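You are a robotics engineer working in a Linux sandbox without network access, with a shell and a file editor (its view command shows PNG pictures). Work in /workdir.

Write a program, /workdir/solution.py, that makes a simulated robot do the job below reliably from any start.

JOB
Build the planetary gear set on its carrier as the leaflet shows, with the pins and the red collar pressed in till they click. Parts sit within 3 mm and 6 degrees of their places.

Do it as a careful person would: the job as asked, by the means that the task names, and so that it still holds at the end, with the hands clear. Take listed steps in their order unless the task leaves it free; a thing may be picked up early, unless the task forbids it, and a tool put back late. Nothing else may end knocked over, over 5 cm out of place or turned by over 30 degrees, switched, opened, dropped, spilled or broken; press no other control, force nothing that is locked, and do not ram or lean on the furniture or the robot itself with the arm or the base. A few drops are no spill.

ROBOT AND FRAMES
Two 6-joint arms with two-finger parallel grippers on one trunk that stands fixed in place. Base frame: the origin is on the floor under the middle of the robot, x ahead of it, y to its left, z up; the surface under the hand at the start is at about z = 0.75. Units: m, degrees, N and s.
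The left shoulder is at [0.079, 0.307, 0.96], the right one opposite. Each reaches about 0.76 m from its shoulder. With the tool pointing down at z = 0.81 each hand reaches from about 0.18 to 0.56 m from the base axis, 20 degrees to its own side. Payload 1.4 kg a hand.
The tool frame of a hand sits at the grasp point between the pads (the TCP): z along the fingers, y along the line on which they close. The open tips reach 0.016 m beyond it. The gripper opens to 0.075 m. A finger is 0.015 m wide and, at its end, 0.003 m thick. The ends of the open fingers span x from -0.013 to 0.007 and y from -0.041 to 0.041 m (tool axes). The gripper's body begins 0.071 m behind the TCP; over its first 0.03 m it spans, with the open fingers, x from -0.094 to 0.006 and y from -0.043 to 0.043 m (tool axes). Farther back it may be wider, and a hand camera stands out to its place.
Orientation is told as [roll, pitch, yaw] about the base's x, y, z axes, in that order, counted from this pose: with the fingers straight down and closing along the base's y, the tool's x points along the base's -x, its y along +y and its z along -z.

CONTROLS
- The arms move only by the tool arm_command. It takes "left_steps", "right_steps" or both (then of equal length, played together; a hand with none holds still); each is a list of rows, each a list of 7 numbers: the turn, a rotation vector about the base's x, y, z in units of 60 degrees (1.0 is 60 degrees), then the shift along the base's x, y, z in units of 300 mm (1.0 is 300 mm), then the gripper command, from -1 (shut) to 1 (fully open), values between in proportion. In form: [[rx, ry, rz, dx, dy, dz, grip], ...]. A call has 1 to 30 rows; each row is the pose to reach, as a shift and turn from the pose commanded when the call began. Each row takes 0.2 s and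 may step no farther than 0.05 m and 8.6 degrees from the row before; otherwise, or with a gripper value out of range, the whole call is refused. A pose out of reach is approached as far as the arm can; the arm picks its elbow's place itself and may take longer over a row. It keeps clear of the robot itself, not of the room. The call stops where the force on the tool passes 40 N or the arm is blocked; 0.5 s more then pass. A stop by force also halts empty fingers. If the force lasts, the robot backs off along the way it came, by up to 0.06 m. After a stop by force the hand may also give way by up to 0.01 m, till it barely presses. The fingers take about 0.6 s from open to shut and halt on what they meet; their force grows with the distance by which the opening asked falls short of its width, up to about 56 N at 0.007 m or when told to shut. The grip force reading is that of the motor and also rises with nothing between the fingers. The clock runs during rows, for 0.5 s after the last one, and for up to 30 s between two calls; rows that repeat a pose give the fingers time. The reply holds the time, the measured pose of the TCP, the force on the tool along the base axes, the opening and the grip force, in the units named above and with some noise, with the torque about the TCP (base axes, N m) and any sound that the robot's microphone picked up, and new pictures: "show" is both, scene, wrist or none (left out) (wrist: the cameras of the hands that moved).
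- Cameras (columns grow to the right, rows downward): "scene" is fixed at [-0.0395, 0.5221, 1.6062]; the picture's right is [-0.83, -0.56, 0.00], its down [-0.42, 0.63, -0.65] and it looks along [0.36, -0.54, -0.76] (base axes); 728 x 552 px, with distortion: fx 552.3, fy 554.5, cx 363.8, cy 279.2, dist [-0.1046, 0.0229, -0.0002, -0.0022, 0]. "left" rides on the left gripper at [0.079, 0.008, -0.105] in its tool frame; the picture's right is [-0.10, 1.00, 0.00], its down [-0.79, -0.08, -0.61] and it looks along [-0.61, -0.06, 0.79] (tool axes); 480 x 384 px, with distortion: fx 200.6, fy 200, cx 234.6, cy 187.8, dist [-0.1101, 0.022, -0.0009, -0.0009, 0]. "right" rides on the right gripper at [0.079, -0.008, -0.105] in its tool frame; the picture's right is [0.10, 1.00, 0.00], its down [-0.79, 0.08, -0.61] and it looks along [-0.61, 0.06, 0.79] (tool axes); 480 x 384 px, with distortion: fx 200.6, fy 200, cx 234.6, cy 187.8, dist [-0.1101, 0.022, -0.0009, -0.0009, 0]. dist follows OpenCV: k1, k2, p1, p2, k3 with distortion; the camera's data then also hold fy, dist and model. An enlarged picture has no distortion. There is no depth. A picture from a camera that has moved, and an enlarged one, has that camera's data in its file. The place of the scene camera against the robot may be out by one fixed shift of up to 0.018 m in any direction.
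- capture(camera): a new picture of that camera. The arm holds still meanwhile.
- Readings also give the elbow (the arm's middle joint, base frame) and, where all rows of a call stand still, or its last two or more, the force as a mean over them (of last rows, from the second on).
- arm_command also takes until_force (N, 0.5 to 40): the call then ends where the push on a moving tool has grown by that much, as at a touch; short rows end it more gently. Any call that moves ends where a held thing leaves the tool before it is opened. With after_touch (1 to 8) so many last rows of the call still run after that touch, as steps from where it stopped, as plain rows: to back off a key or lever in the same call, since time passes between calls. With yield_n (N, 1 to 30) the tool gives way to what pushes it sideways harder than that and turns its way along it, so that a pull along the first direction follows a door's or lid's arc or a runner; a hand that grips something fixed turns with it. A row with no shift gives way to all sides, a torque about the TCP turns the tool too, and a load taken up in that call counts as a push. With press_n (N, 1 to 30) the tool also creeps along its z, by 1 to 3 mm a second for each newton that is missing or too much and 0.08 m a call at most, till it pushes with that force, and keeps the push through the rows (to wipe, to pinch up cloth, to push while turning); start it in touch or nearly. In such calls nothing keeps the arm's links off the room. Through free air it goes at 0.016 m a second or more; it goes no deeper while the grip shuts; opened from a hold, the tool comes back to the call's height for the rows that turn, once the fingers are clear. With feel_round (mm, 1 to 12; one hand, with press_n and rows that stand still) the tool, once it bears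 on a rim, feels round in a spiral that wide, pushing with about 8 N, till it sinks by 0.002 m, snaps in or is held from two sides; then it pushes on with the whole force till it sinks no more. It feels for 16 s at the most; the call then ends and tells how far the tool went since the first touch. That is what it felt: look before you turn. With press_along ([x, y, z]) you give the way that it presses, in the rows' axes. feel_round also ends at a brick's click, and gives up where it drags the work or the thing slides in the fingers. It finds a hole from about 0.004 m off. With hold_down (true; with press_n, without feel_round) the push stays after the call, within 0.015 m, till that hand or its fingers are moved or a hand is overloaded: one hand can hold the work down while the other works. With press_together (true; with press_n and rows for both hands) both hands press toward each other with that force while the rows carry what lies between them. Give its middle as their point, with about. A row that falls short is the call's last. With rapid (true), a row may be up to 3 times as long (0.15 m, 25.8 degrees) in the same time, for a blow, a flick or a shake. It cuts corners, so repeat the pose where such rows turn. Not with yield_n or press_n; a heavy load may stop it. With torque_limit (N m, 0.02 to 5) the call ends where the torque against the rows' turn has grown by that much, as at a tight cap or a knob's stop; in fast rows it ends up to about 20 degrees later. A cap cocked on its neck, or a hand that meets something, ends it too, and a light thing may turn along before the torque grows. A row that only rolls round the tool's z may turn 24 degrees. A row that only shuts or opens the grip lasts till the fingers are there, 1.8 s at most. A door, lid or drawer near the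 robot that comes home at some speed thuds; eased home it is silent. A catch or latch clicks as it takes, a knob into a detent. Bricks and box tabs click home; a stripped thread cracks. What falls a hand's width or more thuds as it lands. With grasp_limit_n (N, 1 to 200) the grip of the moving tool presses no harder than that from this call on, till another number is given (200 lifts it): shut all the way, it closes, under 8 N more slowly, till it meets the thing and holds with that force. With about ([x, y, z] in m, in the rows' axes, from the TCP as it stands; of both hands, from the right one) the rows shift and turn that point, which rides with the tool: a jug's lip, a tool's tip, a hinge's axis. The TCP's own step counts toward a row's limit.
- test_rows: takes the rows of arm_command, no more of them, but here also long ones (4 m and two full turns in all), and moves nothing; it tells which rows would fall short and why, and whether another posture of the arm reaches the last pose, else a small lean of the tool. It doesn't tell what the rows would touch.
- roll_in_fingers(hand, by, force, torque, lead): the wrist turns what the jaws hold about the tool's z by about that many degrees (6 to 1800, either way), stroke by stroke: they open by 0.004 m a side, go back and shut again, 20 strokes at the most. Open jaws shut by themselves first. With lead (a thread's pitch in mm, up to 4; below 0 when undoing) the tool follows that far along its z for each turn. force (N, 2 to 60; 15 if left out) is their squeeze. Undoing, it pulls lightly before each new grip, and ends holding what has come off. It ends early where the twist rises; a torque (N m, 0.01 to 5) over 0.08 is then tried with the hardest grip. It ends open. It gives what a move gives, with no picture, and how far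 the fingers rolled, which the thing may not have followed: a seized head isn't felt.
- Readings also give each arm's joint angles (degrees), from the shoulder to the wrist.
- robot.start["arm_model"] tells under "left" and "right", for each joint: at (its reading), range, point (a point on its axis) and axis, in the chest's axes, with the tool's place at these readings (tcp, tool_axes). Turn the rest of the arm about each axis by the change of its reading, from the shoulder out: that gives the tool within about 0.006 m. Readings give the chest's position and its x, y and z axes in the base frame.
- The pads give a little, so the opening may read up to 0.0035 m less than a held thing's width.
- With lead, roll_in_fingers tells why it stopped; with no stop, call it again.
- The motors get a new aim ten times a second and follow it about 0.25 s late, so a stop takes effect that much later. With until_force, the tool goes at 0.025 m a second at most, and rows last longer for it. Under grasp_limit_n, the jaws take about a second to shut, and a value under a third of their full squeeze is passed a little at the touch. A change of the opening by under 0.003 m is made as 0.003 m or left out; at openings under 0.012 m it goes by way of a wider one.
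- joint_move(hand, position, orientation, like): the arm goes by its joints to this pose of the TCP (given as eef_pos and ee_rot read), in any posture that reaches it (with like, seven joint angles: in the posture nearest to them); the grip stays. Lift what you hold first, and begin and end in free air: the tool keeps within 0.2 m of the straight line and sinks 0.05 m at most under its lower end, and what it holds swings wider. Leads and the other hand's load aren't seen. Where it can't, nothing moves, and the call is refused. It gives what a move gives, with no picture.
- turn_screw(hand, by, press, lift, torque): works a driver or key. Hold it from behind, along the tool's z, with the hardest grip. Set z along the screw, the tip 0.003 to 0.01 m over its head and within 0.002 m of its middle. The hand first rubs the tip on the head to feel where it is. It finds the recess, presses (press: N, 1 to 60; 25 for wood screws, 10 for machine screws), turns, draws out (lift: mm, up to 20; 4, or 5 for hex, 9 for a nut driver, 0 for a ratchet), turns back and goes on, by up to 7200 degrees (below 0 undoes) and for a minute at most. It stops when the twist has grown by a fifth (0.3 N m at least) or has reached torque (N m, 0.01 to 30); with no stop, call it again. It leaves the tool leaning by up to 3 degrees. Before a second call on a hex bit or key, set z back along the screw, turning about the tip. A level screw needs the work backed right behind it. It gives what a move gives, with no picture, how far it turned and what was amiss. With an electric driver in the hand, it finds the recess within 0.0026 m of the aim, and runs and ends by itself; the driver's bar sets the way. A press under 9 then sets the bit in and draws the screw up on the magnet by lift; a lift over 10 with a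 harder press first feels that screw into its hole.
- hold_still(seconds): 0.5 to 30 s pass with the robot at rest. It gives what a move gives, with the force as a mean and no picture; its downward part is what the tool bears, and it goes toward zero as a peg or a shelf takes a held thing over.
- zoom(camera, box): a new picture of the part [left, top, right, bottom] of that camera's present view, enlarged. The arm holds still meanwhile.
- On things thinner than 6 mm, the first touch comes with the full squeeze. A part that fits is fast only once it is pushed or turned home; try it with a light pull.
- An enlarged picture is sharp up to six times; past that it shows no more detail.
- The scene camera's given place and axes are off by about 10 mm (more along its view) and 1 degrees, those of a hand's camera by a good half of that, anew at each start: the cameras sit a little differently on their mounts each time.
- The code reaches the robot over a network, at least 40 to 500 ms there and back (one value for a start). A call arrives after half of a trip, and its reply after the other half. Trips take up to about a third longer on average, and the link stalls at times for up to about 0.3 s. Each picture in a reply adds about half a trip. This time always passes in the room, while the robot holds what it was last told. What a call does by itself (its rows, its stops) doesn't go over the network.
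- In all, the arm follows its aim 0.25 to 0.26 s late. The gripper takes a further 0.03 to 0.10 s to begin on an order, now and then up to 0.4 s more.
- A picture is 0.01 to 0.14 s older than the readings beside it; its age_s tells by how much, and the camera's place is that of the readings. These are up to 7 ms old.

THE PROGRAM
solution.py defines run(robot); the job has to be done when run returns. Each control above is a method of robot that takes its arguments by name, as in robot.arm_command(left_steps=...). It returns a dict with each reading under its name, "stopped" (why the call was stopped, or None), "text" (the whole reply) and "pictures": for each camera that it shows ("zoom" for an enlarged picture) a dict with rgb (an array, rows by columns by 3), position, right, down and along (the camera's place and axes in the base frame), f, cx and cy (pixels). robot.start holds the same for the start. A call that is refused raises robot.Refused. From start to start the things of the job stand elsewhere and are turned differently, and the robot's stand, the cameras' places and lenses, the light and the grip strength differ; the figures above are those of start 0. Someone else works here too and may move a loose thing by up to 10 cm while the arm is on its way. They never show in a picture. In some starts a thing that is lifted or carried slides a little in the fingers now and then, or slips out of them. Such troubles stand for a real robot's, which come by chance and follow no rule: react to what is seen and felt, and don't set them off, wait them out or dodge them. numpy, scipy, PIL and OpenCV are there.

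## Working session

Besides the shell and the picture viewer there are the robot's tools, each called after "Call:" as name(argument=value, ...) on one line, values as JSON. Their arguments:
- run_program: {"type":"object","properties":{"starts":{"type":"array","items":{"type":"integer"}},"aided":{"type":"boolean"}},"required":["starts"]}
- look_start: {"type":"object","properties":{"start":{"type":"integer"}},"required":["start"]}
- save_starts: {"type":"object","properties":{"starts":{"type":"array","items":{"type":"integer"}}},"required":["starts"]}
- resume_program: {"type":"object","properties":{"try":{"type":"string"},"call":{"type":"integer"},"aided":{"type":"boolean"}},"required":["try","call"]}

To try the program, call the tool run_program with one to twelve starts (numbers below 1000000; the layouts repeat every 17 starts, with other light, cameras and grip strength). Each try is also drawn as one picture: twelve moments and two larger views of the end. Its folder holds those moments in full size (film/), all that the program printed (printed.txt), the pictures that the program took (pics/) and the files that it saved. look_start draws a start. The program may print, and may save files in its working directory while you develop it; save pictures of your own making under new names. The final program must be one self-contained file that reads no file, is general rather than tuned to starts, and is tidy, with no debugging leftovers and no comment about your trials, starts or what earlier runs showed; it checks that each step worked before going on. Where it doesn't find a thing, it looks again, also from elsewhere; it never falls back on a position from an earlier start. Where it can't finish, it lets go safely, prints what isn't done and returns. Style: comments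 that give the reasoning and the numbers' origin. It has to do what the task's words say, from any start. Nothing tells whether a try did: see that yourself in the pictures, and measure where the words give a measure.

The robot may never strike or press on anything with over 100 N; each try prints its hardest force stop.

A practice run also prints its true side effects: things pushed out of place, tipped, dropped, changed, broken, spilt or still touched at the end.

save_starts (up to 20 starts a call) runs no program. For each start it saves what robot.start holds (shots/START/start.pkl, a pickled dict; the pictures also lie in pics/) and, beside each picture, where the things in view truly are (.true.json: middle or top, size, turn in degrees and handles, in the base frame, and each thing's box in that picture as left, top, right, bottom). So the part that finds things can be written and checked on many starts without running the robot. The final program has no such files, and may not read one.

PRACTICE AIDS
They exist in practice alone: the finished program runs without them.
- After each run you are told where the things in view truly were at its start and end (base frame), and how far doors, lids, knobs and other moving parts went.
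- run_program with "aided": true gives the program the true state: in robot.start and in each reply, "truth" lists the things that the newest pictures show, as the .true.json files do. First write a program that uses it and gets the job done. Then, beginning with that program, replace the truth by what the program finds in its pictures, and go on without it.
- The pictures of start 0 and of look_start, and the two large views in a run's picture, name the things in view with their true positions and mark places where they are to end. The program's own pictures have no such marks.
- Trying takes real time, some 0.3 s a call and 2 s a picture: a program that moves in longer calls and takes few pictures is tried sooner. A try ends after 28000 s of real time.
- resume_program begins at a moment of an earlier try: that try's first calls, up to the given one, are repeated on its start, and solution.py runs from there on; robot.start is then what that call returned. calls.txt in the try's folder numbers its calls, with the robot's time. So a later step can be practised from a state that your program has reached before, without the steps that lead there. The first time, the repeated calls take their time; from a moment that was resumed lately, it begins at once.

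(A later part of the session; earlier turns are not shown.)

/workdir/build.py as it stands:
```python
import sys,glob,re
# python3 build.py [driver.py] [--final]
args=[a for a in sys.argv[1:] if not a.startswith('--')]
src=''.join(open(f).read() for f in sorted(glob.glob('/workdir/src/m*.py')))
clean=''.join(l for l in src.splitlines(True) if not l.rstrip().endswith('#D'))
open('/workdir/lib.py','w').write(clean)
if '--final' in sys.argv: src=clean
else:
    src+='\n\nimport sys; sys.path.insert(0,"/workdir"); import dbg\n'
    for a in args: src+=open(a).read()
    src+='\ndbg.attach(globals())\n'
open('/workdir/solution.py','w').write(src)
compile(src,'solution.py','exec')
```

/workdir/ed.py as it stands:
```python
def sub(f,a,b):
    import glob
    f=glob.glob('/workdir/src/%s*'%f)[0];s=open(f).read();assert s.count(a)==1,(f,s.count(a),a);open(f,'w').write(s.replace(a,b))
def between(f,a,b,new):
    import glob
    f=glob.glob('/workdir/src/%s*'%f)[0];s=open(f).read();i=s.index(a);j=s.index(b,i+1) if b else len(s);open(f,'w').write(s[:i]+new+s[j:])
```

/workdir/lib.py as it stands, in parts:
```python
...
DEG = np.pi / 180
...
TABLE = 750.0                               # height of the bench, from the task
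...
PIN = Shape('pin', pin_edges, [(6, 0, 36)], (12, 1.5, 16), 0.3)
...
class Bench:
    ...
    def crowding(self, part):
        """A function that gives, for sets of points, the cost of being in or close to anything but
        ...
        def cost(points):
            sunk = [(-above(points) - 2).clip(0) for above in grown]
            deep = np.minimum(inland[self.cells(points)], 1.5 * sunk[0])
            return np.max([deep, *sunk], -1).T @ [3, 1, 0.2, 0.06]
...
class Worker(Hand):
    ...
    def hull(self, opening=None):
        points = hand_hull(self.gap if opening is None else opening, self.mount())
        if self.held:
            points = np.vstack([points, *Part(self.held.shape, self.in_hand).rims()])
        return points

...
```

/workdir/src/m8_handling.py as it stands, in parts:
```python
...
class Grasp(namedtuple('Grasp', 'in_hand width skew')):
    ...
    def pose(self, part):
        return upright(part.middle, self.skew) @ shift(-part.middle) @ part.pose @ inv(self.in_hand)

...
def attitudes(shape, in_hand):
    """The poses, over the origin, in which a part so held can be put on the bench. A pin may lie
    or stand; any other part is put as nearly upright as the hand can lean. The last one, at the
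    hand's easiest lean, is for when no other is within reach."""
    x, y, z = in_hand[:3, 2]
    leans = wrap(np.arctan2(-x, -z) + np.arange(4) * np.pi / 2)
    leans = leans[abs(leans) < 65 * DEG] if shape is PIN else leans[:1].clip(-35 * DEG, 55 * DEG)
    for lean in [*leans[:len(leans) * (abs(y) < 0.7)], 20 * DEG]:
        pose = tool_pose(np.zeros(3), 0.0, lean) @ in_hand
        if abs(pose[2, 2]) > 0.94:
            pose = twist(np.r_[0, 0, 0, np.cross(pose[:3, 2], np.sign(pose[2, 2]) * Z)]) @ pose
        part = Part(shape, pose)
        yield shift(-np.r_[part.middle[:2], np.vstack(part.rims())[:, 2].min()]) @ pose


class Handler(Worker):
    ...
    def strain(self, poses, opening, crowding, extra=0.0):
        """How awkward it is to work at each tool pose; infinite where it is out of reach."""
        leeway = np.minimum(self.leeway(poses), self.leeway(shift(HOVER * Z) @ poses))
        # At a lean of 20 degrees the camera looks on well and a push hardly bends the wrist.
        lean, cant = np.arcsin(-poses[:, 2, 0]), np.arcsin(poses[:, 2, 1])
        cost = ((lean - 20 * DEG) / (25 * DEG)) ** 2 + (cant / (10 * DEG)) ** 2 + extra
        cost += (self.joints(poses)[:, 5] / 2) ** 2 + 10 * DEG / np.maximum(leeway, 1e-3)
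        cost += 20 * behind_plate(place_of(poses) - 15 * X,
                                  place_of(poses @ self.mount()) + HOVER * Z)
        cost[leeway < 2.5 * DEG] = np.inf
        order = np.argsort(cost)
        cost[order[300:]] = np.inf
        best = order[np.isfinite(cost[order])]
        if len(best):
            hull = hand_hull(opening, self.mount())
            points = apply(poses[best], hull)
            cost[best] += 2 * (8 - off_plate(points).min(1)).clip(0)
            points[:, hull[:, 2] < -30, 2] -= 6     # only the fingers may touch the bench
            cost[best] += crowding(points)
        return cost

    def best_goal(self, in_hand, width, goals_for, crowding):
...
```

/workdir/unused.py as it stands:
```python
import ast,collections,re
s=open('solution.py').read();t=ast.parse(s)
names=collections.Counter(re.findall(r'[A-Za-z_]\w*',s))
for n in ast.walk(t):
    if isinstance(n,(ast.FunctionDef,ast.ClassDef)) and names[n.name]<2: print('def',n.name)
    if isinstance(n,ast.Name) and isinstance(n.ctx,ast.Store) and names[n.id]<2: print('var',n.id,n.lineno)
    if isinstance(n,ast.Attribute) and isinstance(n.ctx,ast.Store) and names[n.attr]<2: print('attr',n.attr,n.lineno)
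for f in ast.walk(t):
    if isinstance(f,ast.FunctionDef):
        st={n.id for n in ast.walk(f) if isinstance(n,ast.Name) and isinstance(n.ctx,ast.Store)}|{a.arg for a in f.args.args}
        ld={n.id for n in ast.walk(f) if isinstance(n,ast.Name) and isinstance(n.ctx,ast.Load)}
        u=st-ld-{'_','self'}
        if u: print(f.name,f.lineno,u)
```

Call:
run_program(starts=[158,159,160,141], aided=true)

```text
start 158: the program ran to its end; ended at 2284 s after 1142 calls; force stops 0; side effects: none; picture: runs/044_start158/film.png
truly, at the start (base frame, m): needle thrust bearing middle [0.415, 0.005, 0.764], turned -87.0 degrees; centre gear middle [0.411, -0.209, 0.761], turned -42.0 degrees; planet pinion middle [0.572, 0.335, 0.76], turned -104.0 degrees; planet pinion middle [0.561, 0.23, 0.76], turned -80.0 degrees; planet pinion middle [0.502, 0.288, 0.76], turned 112.0 degrees; planet pinion middle [0.38, 0.264, 0.76], turned 17.0 degrees; ring gear middle [0.555, -0.201, 0.76], turned -145.0 degrees; star plate middle [0.405, 0.106, 0.764], turned -45.0 degrees; pinion pin middle [0.767, 0.296, 0.756], turned 158.0 degrees; pinion pin middle [0.556, 0.461, 0.756], turned -51.0 degrees; pinion pin middle [0.471, 0.367, 0.756], turned 133.0 degrees; pinion pin middle [0.354, 0.351, 0.756], turned -177.0 degrees; lock collar middle [0.485, -0.068, 0.756], turned 123.0 degrees; bore plug middle [0.41, 0.504, 0.76], turned -90.0 degrees; bore plug middle [0.41, 0.556, 0.76], turned -90.0 degrees; bore plug middle [0.41, 0.608, 0.76], turned -90.0 degrees
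truly, at the end (base frame, m): needle thrust bearing middle [0.56, 0.07, 0.784], turned -60.0 degrees; centre gear middle [0.56, 0.07, 0.797], turned 112.0 degrees; planet pinion middle [0.595, 0.07, 0.792], turned -122.0 degrees; planet pinion middle [0.561, 0.105, 0.792], turned -151.0 degrees; planet pinion middle [0.525, 0.07, 0.792], turned 117.0 degrees; planet pinion middle [0.559, 0.035, 0.792], turned -64.0 degrees; ring gear middle [0.56, 0.07, 0.792], turned -145.0 degrees; star plate middle [0.561, 0.07, 0.804], turned -91.0 degrees; pinion pin middle [0.595, 0.07, 0.792], turned 83.0 degrees; pinion pin middle [0.525, 0.07, 0.792], turned 129.0 degrees; pinion pin middle [0.56, 0.035, 0.792], turned -78.0 degrees; pinion pin middle [0.56, 0.105, 0.792], turned 99.0 degrees; lock collar middle [0.56, 0.07, 0.814], turned 142.0 degrees; bore plug middle [0.41, 0.504, 0.76], turned -90.0 degrees; bore plug middle [0.41, 0.556, 0.76], turned -90.0 degrees; bore plug middle [0.41, 0.608, 0.76], turned -90.0 degrees
The gear set is built.

start 159: the program ran to its end; ended at 2465 s after 1421 calls; force stops 0; side effects: none; picture: runs/044_start159/film.png
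truly, at the start (base frame, m): needle thrust bearing middle [0.345, -0.041, 0.764], turned -85.0 degrees; centre gear middle [0.32, -0.289, 0.761], turned -180.0 degrees; planet pinion middle [0.324, 0.39, 0.76], turned 81.0 degrees; planet pinion middle [0.48, 0.175, 0.76], turned 30.0 degrees; planet pinion middle [0.301, 0.293, 0.76], turned -120.0 degrees; planet pinion middle [0.478, 0.329, 0.76], turned -138.0 degrees; ring gear middle [0.458, -0.213, 0.76], turned -76.0 degrees; star plate middle [0.355, 0.056, 0.764], turned -45.0 degrees; pinion pin middle [0.637, 0.305, 0.756], turned 80.0 degrees; pinion pin middle [0.586, 0.337, 0.756], turned 52.0 degrees; pinion pin middle [0.541, 0.195, 0.756], turned -37.0 degrees; pinion pin middle [0.554, -0.094, 0.756], turned 75.0 degrees; lock collar middle [0.317, -0.154, 0.756], turned -90.0 degrees; bore plug middle [0.36, 0.454, 0.76], turned -90.0 degrees; bore plug middle [0.36, 0.506, 0.76], turned -90.0 degrees; bore plug middle [0.36, 0.558, 0.76], turned -90.0 degrees
truly, at the end (base frame, m): needle thrust bearing middle [0.51, 0.02, 0.784], turned -167.0 degrees; centre gear middle [0.51, 0.021, 0.797], turned -120.0 degrees; planet pinion middle [0.51, -0.014, 0.792], turned -51.0 degrees; planet pinion middle [0.51, 0.055, 0.792], turned -17.0 degrees; planet pinion middle [0.545, 0.021, 0.792], turned -81.0 degrees; planet pinion middle [0.475, 0.02, 0.792], turned -137.0 degrees; ring gear middle [0.509, 0.02, 0.792], turned -59.0 degrees; star plate middle [0.51, 0.02, 0.804], turned -89.0 degrees; pinion pin middle [0.545, 0.021, 0.792], turned 154.0 degrees; pinion pin middle [0.51, 0.055, 0.792], turned 49.0 degrees; pinion pin middle [0.475, 0.02, 0.792], turned -79.0 degrees; pinion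 pin middle [0.51, -0.015, 0.792], turned -103.0 degrees; lock collar middle [0.51, 0.02, 0.814], turned -58.0 degrees; bore plug middle [0.36, 0.454, 0.76], turned -90.0 degrees; bore plug middle [0.36, 0.506, 0.76], turned -90.0 degrees; bore plug middle [0.36, 0.558, 0.76], turned -90.0 degrees
The gear set is built.

start 160: the program ran to its end; ended at 1465 s after 806 calls; force stops 0; side effects: valve plug3 tipped; valve plug3 was pushed out of place; picture: runs/044_start160/film.png
truly, at the start (base frame, m): needle thrust bearing middle [0.405, -0.138, 0.764], turned -90.0 degrees; centre gear middle [0.376, -0.296, 0.761], turned -125.0 degrees; planet pinion middle [0.515, 0.2, 0.76], turned 66.0 degrees; planet pinion middle [0.524, 0.303, 0.76], turned 59.0 degrees; planet pinion middle [0.629, 0.149, 0.76], turned -63.0 degrees; planet pinion middle [0.369, 0.25, 0.76], turned -108.0 degrees; ring gear middle [0.619, -0.387, 0.76], turned -176.0 degrees; star plate middle [0.405, -0.044, 0.764], turned -45.0 degrees; pinion pin middle [0.386, 0.152, 0.756], turned -123.0 degrees; pinion pin middle [0.64, -0.178, 0.756], turned 0.0 degrees; pinion pin middle [0.364, 0.084, 0.756], turned -171.0 degrees; pinion pin middle [0.44, -0.267, 0.756], turned 66.0 degrees; lock collar middle [0.565, -0.225, 0.756], turned 35.0 degrees; bore plug middle [0.41, 0.406, 0.76], turned -90.0 degrees; bore plug middle [0.41, 0.458, 0.76], turned -90.0 degrees; bore plug middle [0.41, 0.354, 0.76], turned -90.0 degrees
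truly, at the end (base frame, m): needle thrust bearing middle [0.56, -0.08, 0.784], turned -122.0 degrees; centre gear middle [0.363, 0.435, 0.761], turned -122.0 degrees; planet pinion middle [0.517, 0.202, 0.76], turned 67.0 degrees; planet pinion middle [0.524, 0.303, 0.76], turned 60.0 degrees; planet pinion middle [0.629, 0.149, 0.76], turned -63.0 degrees; planet pinion middle [0.37, 0.249, 0.76], turned -108.0 degrees; ring gear middle [0.619, -0.387, 0.76], turned -176.0 degrees; star plate middle [0.405, -0.044, 0.764], turned -45.0 degrees; pinion pin middle [0.561, -0.045, 0.792], turned 32.0 degrees; pinion pin middle [0.595, -0.08, 0.792], turned -78.0 degrees; pinion pin middle [0.56, -0.115, 0.792], turned 44.0 degrees; pinion pin middle [0.525, -0.079, 0.792], turned -6.0 degrees; lock collar middle [0.565, -0.225, 0.756], turned 35.0 degrees; bore plug middle [0.41, 0.406, 0.76], turned -90.0 degrees; bore plug middle [0.41, 0.458, 0.76], turned -90.0 degrees; bore plug middle [0.41, 0.51, 0.76], turned -90.0 degrees
CRASH
Not in place: centre gear (1), pinion (4), ring gear (1), star plate (1), collar (1)

start 141: the program ran to its end; ended at 2002 s after 1094 calls; force stops 0; side effects: none; picture: runs/044_start141/film.png
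truly, at the start (base frame, m): needle thrust bearing middle [0.415, 0.005, 0.764], turned -87.0 degrees; centre gear middle [0.412, -0.209, 0.761], turned -42.0 degrees; planet pinion middle [0.572, 0.335, 0.76], turned -104.0 degrees; planet pinion middle [0.561, 0.23, 0.76], turned -80.0 degrees; planet pinion middle [0.502, 0.289, 0.76], turned 112.0 degrees; planet pinion middle [0.38, 0.264, 0.76], turned 17.0 degrees; ring gear middle [0.555, -0.201, 0.76], turned -145.0 degrees; star plate middle [0.405, 0.106, 0.764], turned -45.0 degrees; pinion pin middle [0.767, 0.297, 0.756], turned 158.0 degrees; pinion pin middle [0.555, 0.462, 0.756], turned -51.0 degrees; pinion pin middle [0.47, 0.367, 0.756], turned 133.0 degrees; pinion pin middle [0.354, 0.351, 0.756], turned -177.0 degrees; lock collar middle [0.485, -0.068, 0.756], turned 123.0 degrees; planet carrier middle [0.56, 0.07, 0.786], turned -90.0 degrees; bore plug middle [0.41, 0.504, 0.76], turned -90.0 degrees; bore plug middle [0.41, 0.556, 0.76], turned -90.0 degrees
truly, at the end (base frame, m): needle thrust bearing middle [0.56, 0.07, 0.784], turned -58.0 degrees; centre gear middle [0.56, 0.07, 0.797], turned -23.0 degrees; planet pinion middle [0.595, 0.07, 0.792], turned -121.0 degrees; planet pinion middle [0.56, 0.105, 0.792], turned -178.0 degrees; planet pinion middle [0.525, 0.07, 0.792], turned 120.0 degrees; planet pinion middle [0.56, 0.035, 0.792], turned -92.0 degrees; ring gear middle [0.559, 0.07, 0.792], turned -135.0 degrees; star plate middle [0.56, 0.07, 0.804], turned -91.0 degrees; pinion pin middle [0.56, 0.105, 0.792], turned 86.0 degrees; pinion pin middle [0.525, 0.07, 0.792], turned -119.0 degrees; pinion pin middle [0.56, 0.035, 0.792], turned 3.0 degrees; pinion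 pin middle [0.595, 0.07, 0.792], turned 5.0 degrees; lock collar middle [0.56, 0.07, 0.814], turned 144.0 degrees; bore plug middle [0.41, 0.504, 0.76], turned -90.0 degrees; bore plug middle [0.41, 0.556, 0.76], turned -90.0 degrees; bore plug middle [0.41, 0.608, 0.76], turned -90.0 degrees
The gear set is built.
```

```bash
cd /workdir; rm drop; awk '/TUMBLE centre/{p=1} p' runs/044_start160/log.txt | grep -E "TUMBLE|TROUBLE|upper|PICK|CARRY|INSERT|FOUND|SEATED|spot|gripped|STOPPED|Error|options" | cut -c1-175 | head -60
```

```text
 597 TUMBLE centre lie
 597 options []
 597 options [45.8 33.7]
 599 spot centre gear [9.8 9.0] [-0.5 1.8 -0.2 -0.1 0.3 0.1] [377.3 -295.2 761.0] centre gear [376.0 -296.0 761.0] yaw -125.0 tilt 0
 599 options []
 599 options [54.1 31.7]
 601 PICK right centre gear [367.3 -289.2 770.0 -23.6 39.5 -0.1] 0.00
 604 spot centre gear [9.6] [0.2 0.5 0.3 -0.0 -0.5 -0.1] [376.8 -293.4 760.8] centre gear [376.0 -296.0 761.0] yaw -125.0 tilt 0
 610 spot centre gear [7.9] [0.2 0.6 -0.3 0.1 0.2 -0.6] [377.1 -292.9 761.1] centre gear [376.0 -296.0 761.0] yaw -125.0 tilt 0
 616 gripped 42.30 [-0.5 -1.0 -0.2 0.1 -0.2 -0.0]
 618 CARRY 32.57 [384.2 -244.1 785.1 -45.0 -35.0 0.0]
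 632 TUMBLED centre centre gear [415.0 -278.0 761.0] yaw -125.0 tilt 180
 632 TROUBLE harness
 635 FOUND centre gear [415.7 -276.5 761.3] centre gear [415.0 -278.0 761.0] yaw -125.0 tilt 180
 635 options [142.1 42.7]
 637 spot centre gear [5.1 5.3] [-0.2 0.7 4.3 -0.9 2.2 0.0] [415.7 -276.5 761.3] centre gear [415.0 -278.0 761.0] yaw -125.0 tilt 180
 637 upper end 0.06 -0.03 1.00
 637 options []
 637 options [32.4 30.0]
 639 PICK right centre gear [405.9 -279.6 774.6 21.8 43.1 -0.8] 0.00
 641 spot centre gear [9.8] [-0.3 -0.2 -5.0 1.5 -1.6 -0.9] [416.0 -275.7 765.7] centre gear [415.0 -278.0 761.0] yaw -125.0 tilt 180
 647 spot centre gear [9.6] [-0.2 0.3 -0.6 0.2 -0.1 0.2] [415.9 -275.5 760.6] centre gear [415.0 -278.0 761.0] yaw -125.0 tilt 180
 653 gripped 42.60 [-0.0 -0.5 -0.0 0.2 -0.2 0.1]
 655 CARRY 30.61 [384.6 -244.6 785.1 -45.0 -35.0 -0.0]
 670 options []
 670 options [11.1 11.2]
 674 spot centre gear [6.2 5.1] [4.1 -6.1 -2.3 0.6 0.7 2.1] [380.0 -240.0 772.6] centre gear [379.0 -246.0 772.0] yaw -135.0 tilt 90
 674 options []
 674 options [10.3 11.8]
 676 PICK left centre gear [375.0 -238.2 763.8 -42.8 37.0 -0.0] 0.00
 690 gripped 42.60 [1.5 -2.5 5.3 -0.8 -0.3 -0.1]
 692 CARRY 9.72 [519.0 56.2 777.9 75.0 -35.0 -0.0]
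 695 CARRY 39.55 [518.6 35.2 768.2 74.8 -52.4 1.0]
 702 CARRY 54.90 [602.7 244.5 767.1 -120.2 -52.1 1.1]
 709 CARRY 74.27 [519.9 134.7 766.8 89.8 -52.4 1.5]
 720 TROUBLE something is in the way of the centre gear
 721 CARRY 100.28 [479.9 254.6 766.6 89.8 -52.3 1.1]
 726 CARRY 95.14 [339.9 74.6 766.5 89.9 -52.3 0.9]
 732 CARRY 104.62 [420.0 294.6 766.4 89.9 -52.3 1.0]
 738 TROUBLE something is in the way of the centre gear
 739 CARRY 115.93 [338.5 154.8 766.4 74.9 -52.3 1.0]
 743 CARRY 95.70 [541.4 234.7 766.4 104.8 -52.4 1.1]
 750 CARRY 104.82 [562.7 335.3 766.4 119.9 -52.3 0.8]
 756 TROUBLE something is in the way of the centre gear
 757 CARRY 120.27 [479.9 174.6 766.5 89.9 -52.5 0.7]
 763 CARRY 138.21 [459.9 34.6 766.5 89.8 -52.4 1.0]
 768 CARRY 127.90 [458.5 94.8 766.5 74.8 -52.4 1.1]
 774 TROUBLE something is in the way of the centre gear
    if TR[k]>4: raise RuntimeError('gave up after a drop')
RuntimeError: gave up after a drop
 775 CARRY 117.80 [360.0 365.5 766.5 -90.2 -52.4 1.1]
 780 CARRY 101.82 [480.0 314.5 766.4 89.8 -52.5 1.1]
 786 CARRY 127.84 [360.0 445.5 766.5 -90.1 -52.5 0.8]
```

```bash
cd /workdir; cat > e45.py <<'EOF'
from ed import *
sub('m8',"""        if abs(pose[2, 2]) > 0.94:
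""","""        # A small tilt is taken out, unless the hand would have to lean back still farther.
        if abs(pose[2, 2]) > (0.94 if shape is PIN or lean > -30 * DEG else 0.997):
""")
sub('m8',"""            cost[best] += crowding(points)
""","""            cost[best] += crowding(points)
            cost[best] += 10 * (TABLE - 8 - points[:, hull[:, 0] < -30, 2].min(1)).clip(0)
""")
EOF
python3 e45.py; python3 build.py; sed -n '/def strain/,/return cost/p' src/m8_handling.py | tail -14; echo "{160: {'centre':'lie','collar':'lie'}, 161: {'centre':'lie','collar':'flip'}, 162: {'centre':'flip','collar':'lie'}, 163: {'planet':'lie','centre':'lie'}}" > drop
```

```text
        cost += 20 * behind_plate(place_of(poses) - 15 * X,
                                  place_of(poses @ self.mount()) + HOVER * Z)
        cost[leeway < 2.5 * DEG] = np.inf
        order = np.argsort(cost)
        cost[order[300:]] = np.inf
        best = order[np.isfinite(cost[order])]
        if len(best):
            hull = hand_hull(opening, self.mount())
            points = apply(poses[best], hull)
            cost[best] += 2 * (8 - off_plate(points).min(1)).clip(0)
            points[:, hull[:, 2] < -30, 2] -= 6     # only the fingers may touch the bench
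            cost[best] += crowding(points)
            cost[best] += 10 * (TABLE - 8 - points[:, hull[:, 0] < -30, 2].min(1)).clip(0)
        return cost
```

Call:
run_program(starts=[160,161,162,153], aided=true)

```text
start 160: the program ran to its end; ended at 2276 s after 1333 calls; force stops 0; side effects: none; picture: runs/045_start160/film.png
truly, at the start (base frame, m): needle thrust bearing middle [0.405, -0.138, 0.764], turned -90.0 degrees; centre gear middle [0.376, -0.296, 0.761], turned -125.0 degrees; planet pinion middle [0.515, 0.2, 0.76], turned 66.0 degrees; planet pinion middle [0.524, 0.303, 0.76], turned 59.0 degrees; planet pinion middle [0.629, 0.149, 0.76], turned -63.0 degrees; planet pinion middle [0.369, 0.25, 0.76], turned -108.0 degrees; ring gear middle [0.619, -0.387, 0.76], turned -176.0 degrees; star plate middle [0.405, -0.044, 0.764], turned -45.0 degrees; pinion pin middle [0.386, 0.152, 0.756], turned -123.0 degrees; pinion pin middle [0.64, -0.178, 0.756], turned 0.0 degrees; pinion pin middle [0.364, 0.084, 0.756], turned -171.0 degrees; pinion pin middle [0.44, -0.267, 0.756], turned 66.0 degrees; lock collar middle [0.565, -0.225, 0.756], turned 35.0 degrees; bore plug middle [0.41, 0.406, 0.76], turned -90.0 degrees; bore plug middle [0.41, 0.458, 0.76], turned -90.0 degrees; bore plug middle [0.41, 0.354, 0.76], turned -90.0 degrees
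truly, at the end (base frame, m): needle thrust bearing middle [0.56, -0.08, 0.784], turned -135.0 degrees; centre gear middle [0.561, -0.08, 0.797], turned 157.0 degrees; planet pinion middle [0.525, -0.079, 0.792], turned 89.0 degrees; planet pinion middle [0.561, -0.045, 0.792], turned -28.0 degrees; planet pinion middle [0.56, -0.115, 0.792], turned -31.0 degrees; planet pinion middle [0.595, -0.08, 0.792], turned -149.0 degrees; ring gear middle [0.56, -0.079, 0.792], turned -171.0 degrees; star plate middle [0.56, -0.08, 0.804], turned 0.0 degrees; pinion pin middle [0.561, -0.045, 0.792], turned 35.0 degrees; pinion pin middle [0.56, -0.115, 0.792], turned -131.0 degrees; pinion pin middle [0.525, -0.079, 0.792], turned 25.0 degrees; pinion pin middle [0.595, -0.08, 0.792], turned 39.0 degrees; lock collar middle [0.56, -0.08, 0.814], turned -23.0 degrees; bore plug middle [0.41, 0.406, 0.76], turned -90.0 degrees; bore plug middle [0.41, 0.458, 0.76], turned -90.0 degrees; bore plug middle [0.41, 0.354, 0.76], turned -90.0 degrees
The gear set is built.

start 161: the program ran to its end; ended at 2503 s after 1294 calls; force stops 0; side effects: none; picture: runs/045_start161/film.png
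truly, at the start (base frame, m): needle thrust bearing middle [0.355, -0.088, 0.764], turned -90.0 degrees; centre gear middle [0.324, -0.208, 0.761], turned 134.0 degrees; planet pinion middle [0.526, -0.162, 0.76], turned 96.0 degrees; planet pinion middle [0.564, 0.301, 0.76], turned 146.0 degrees; planet pinion middle [0.484, 0.182, 0.76], turned 86.0 degrees; planet pinion middle [0.49, 0.259, 0.76], turned 127.0 degrees; ring gear middle [0.488, -0.28, 0.76], turned -148.0 degrees; star plate middle [0.355, 0.006, 0.764], turned -45.0 degrees; pinion pin middle [0.598, 0.114, 0.756], turned -122.0 degrees; pinion pin middle [0.407, 0.133, 0.756], turned -94.0 degrees; pinion pin middle [0.449, -0.144, 0.756], turned -1.0 degrees; pinion pin middle [0.609, -0.08, 0.756], turned 112.0 degrees; lock collar middle [0.307, -0.348, 0.756], turned 174.0 degrees; planet carrier middle [0.51, -0.03, 0.786], turned -90.0 degrees; bore plug middle [0.36, 0.404, 0.76], turned -90.0 degrees; bore plug middle [0.36, 0.456, 0.76], turned -90.0 degrees
truly, at the end (base frame, m): needle thrust bearing middle [0.51, -0.03, 0.784], turned -134.0 degrees; centre gear middle [0.51, -0.03, 0.797], turned 91.0 degrees; planet pinion middle [0.475, -0.029, 0.792], turned 86.0 degrees; planet pinion middle [0.51, 0.005, 0.792], turned 58.0 degrees; planet pinion middle [0.545, -0.03, 0.792], turned 86.0 degrees; planet pinion middle [0.509, -0.065, 0.792], turned 25.0 degrees; ring gear middle [0.51, -0.03, 0.792], turned -100.0 degrees; star plate middle [0.51, -0.03, 0.804], turned 0.0 degrees; pinion pin middle [0.51, 0.005, 0.792], turned 44.0 degrees; pinion pin middle [0.51, -0.065, 0.792], turned 56.0 degrees; pinion pin middle [0.475, -0.03, 0.792], turned -148.0 degrees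; pinion pin middle [0.545, -0.03, 0.792], turned 90.0 degrees; lock collar middle [0.51, -0.03, 0.814], turned 11.0 degrees; bore plug middle [0.36, 0.404, 0.76], turned -90.0 degrees; bore plug middle [0.36, 0.456, 0.76], turned -90.0 degrees; bore plug middle [0.36, 0.508, 0.76], turned -90.0 degrees
The gear set is built.

start 162: the program ran to its end; ended at 2418 s after 1309 calls; force stops 0; side effects: none; picture: runs/045_start162/film.png
truly, at the start (base frame, m): needle thrust bearing middle [0.394, -0.147, 0.764], turned -95.0 degrees; centre gear middle [0.444, -0.313, 0.761], turned 164.0 degrees; planet pinion middle [0.51, 0.016, 0.76], turned 98.0 degrees; planet pinion middle [0.364, 0.073, 0.76], turned -1.0 degrees; planet pinion middle [0.362, 0.276, 0.76], turned 34.0 degrees; planet pinion middle [0.571, 0.059, 0.76], turned 35.0 degrees; ring gear middle [0.574, -0.348, 0.76], turned -93.0 degrees; star plate middle [0.405, -0.044, 0.764], turned -45.0 degrees; pinion pin middle [0.742, 0.137, 0.756], turned -46.0 degrees; pinion pin middle [0.591, 0.19, 0.756], turned 164.0 degrees; pinion pin middle [0.357, 0.168, 0.756], turned 119.0 degrees; pinion pin middle [0.395, -0.219, 0.756], turned 86.0 degrees; lock collar middle [0.595, -0.208, 0.756], turned -170.0 degrees; bore plug middle [0.41, 0.406, 0.76], turned -90.0 degrees; bore plug middle [0.41, 0.458, 0.76], turned -90.0 degrees; bore plug middle [0.41, 0.354, 0.76], turned -90.0 degrees
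truly, at the end (base frame, m): needle thrust bearing middle [0.56, -0.08, 0.784], turned -125.0 degrees; centre gear middle [0.56, -0.08, 0.797], turned -65.0 degrees; planet pinion middle [0.56, -0.115, 0.792], turned 85.0 degrees; planet pinion middle [0.525, -0.08, 0.792], turned -35.0 degrees; planet pinion middle [0.56, -0.045, 0.792], turned 57.0 degrees; planet pinion middle [0.595, -0.08, 0.792], turned -5.0 degrees; ring gear middle [0.56, -0.08, 0.792], turned -73.0 degrees; star plate middle [0.56, -0.08, 0.804], turned 0.0 degrees; pinion pin middle [0.56, -0.045, 0.792], turned 179.0 degrees; pinion pin middle [0.525, -0.08, 0.792], turned 62.0 degrees; pinion pin middle [0.595, -0.08, 0.792], turned 51.0 degrees; pinion pin middle [0.56, -0.115, 0.792], turned 46.0 degrees; lock collar middle [0.56, -0.08, 0.814], turned -126.0 degrees; bore plug middle [0.41, 0.406, 0.76], turned -90.0 degrees; bore plug middle [0.41, 0.458, 0.76], turned -90.0 degrees; bore plug middle [0.41, 0.354, 0.76], turned -90.0 degrees
The gear set is built.

start 153: the program ran to its end; ended at 1906 s after 1018 calls; force stops 0; side effects: none; picture: runs/045_start153/film.png
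truly, at the start (base frame, m): needle thrust bearing middle [0.265, -0.146, 0.764], turned -87.0 degrees; centre gear middle [0.274, -0.222, 0.761], turned -169.0 degrees; planet pinion middle [0.48, -0.207, 0.76], turned 22.0 degrees; planet pinion middle [0.237, 0.288, 0.76], turned -148.0 degrees; planet pinion middle [0.362, 0.046, 0.76], turned -115.0 degrees; planet pinion middle [0.427, 0.078, 0.76], turned 78.0 degrees; ring gear middle [0.374, -0.367, 0.76], turned -45.0 degrees; star plate middle [0.255, -0.044, 0.764], turned -45.0 degrees; pinion pin middle [0.483, 0.216, 0.756], turned -58.0 degrees; pinion pin middle [0.543, 0.215, 0.756], turned -12.0 degrees; pinion pin middle [0.467, 0.307, 0.756], turned 168.0 degrees; pinion pin middle [0.191, -0.232, 0.756], turned -40.0 degrees; lock collar middle [0.204, -0.386, 0.756], turned 17.0 degrees; planet carrier middle [0.41, -0.08, 0.786], turned -90.0 degrees; leaflet middle [0.645, -0.121, 0.883], turned -89.0 degrees; bore plug middle [0.26, 0.354, 0.76], turned -90.0 degrees
truly, at the end (base frame, m): needle thrust bearing middle [0.41, -0.08, 0.784], turned -145.0 degrees; centre gear middle [0.41, -0.08, 0.797], turned -88.0 degrees; planet pinion middle [0.375, -0.08, 0.792], turned -4.0 degrees; planet pinion middle [0.445, -0.08, 0.792], turned 117.0 degrees; planet pinion middle [0.41, -0.115, 0.792], turned -94.0 degrees; planet pinion middle [0.41, -0.045, 0.792], turned 29.0 degrees; ring gear middle [0.41, -0.08, 0.792], turned -10.0 degrees; star plate middle [0.41, -0.08, 0.804], turned 1.0 degrees; pinion pin middle [0.445, -0.08, 0.792], turned -103.0 degrees; pinion pin middle [0.375, -0.081, 0.792], turned 45.0 degrees; pinion pin middle [0.41, -0.045, 0.792], turned 38.0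 degrees; pinion pin middle [0.41, -0.115, 0.792], turned -137.0 degrees; lock collar middle [0.41, -0.08, 0.814], turned 74.0 degrees; bore plug middle [0.26, 0.406, 0.76], turned -90.0 degrees; retaining bar middle [0.335, 0.435, 0.764], turned -90.0 degrees; bore plug middle [0.26, 0.458, 0.76], turned -90.0 degrees
The gear set is built.
```

```bash
cd /workdir; rm -f drop; for r in runs/045_start* runs/044_start15*; do echo $r $(grep -E "SEATED.*centre gear" $r/log.txt | tail -1 | grep -o "centre gear.*") '|' $(grep -E "collar \[" $r/log.txt | tail -1 | grep -o "lock collar.*") '|' $(grep -c TROUBLE $r/log.txt); done; cp -r src src_bak9; python3 build.py --final; python3 unused.py | head -3; awk 'length>100 {print FNR": "$0}' solution.py; grep -n -i -E "dbg|#D|truth" solution.py; cp solution.py final_b.py; md5sum solution.py
```

```text
runs/045_start153 centre gear [410.0 -80.0 797.0] yaw -84.0 tilt 0 | lock collar [410.0 -80.0 814.0] yaw 74.0 tilt 0 | 0
runs/045_start160 centre gear [560.0 -80.0 797.0] yaw 158.0 tilt 0 | lock collar [560.0 -80.0 814.0] yaw -23.0 tilt 0 | 3
runs/045_start161 centre gear [510.0 -30.0 797.0] yaw 89.0 tilt 0 | lock collar [510.0 -30.0 814.0] yaw 11.0 tilt 1 | 3
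runs/045_start162 centre gear [560.0 -80.0 797.0] yaw -66.0 tilt 0 | lock collar [560.0 -80.0 814.0] yaw -126.0 tilt 0 | 5
runs/044_start158 centre gear [560.0 70.0 797.0] yaw 113.0 tilt 0 | lock collar [560.0 70.0 814.0] yaw 142.0 tilt 0 | 1
runs/044_start159 centre gear [510.0 21.0 797.0] yaw -114.0 tilt 0 | lock collar [510.0 20.0 814.0] yaw -59.0 tilt 0 | 4
carrier_edges 675 {'pose'}
bearing_edges 728 {'pose'}
ring_edges 762 {'pose'}
32b1e77cbafd31d30594a653d0ae39ca  solution.py
```

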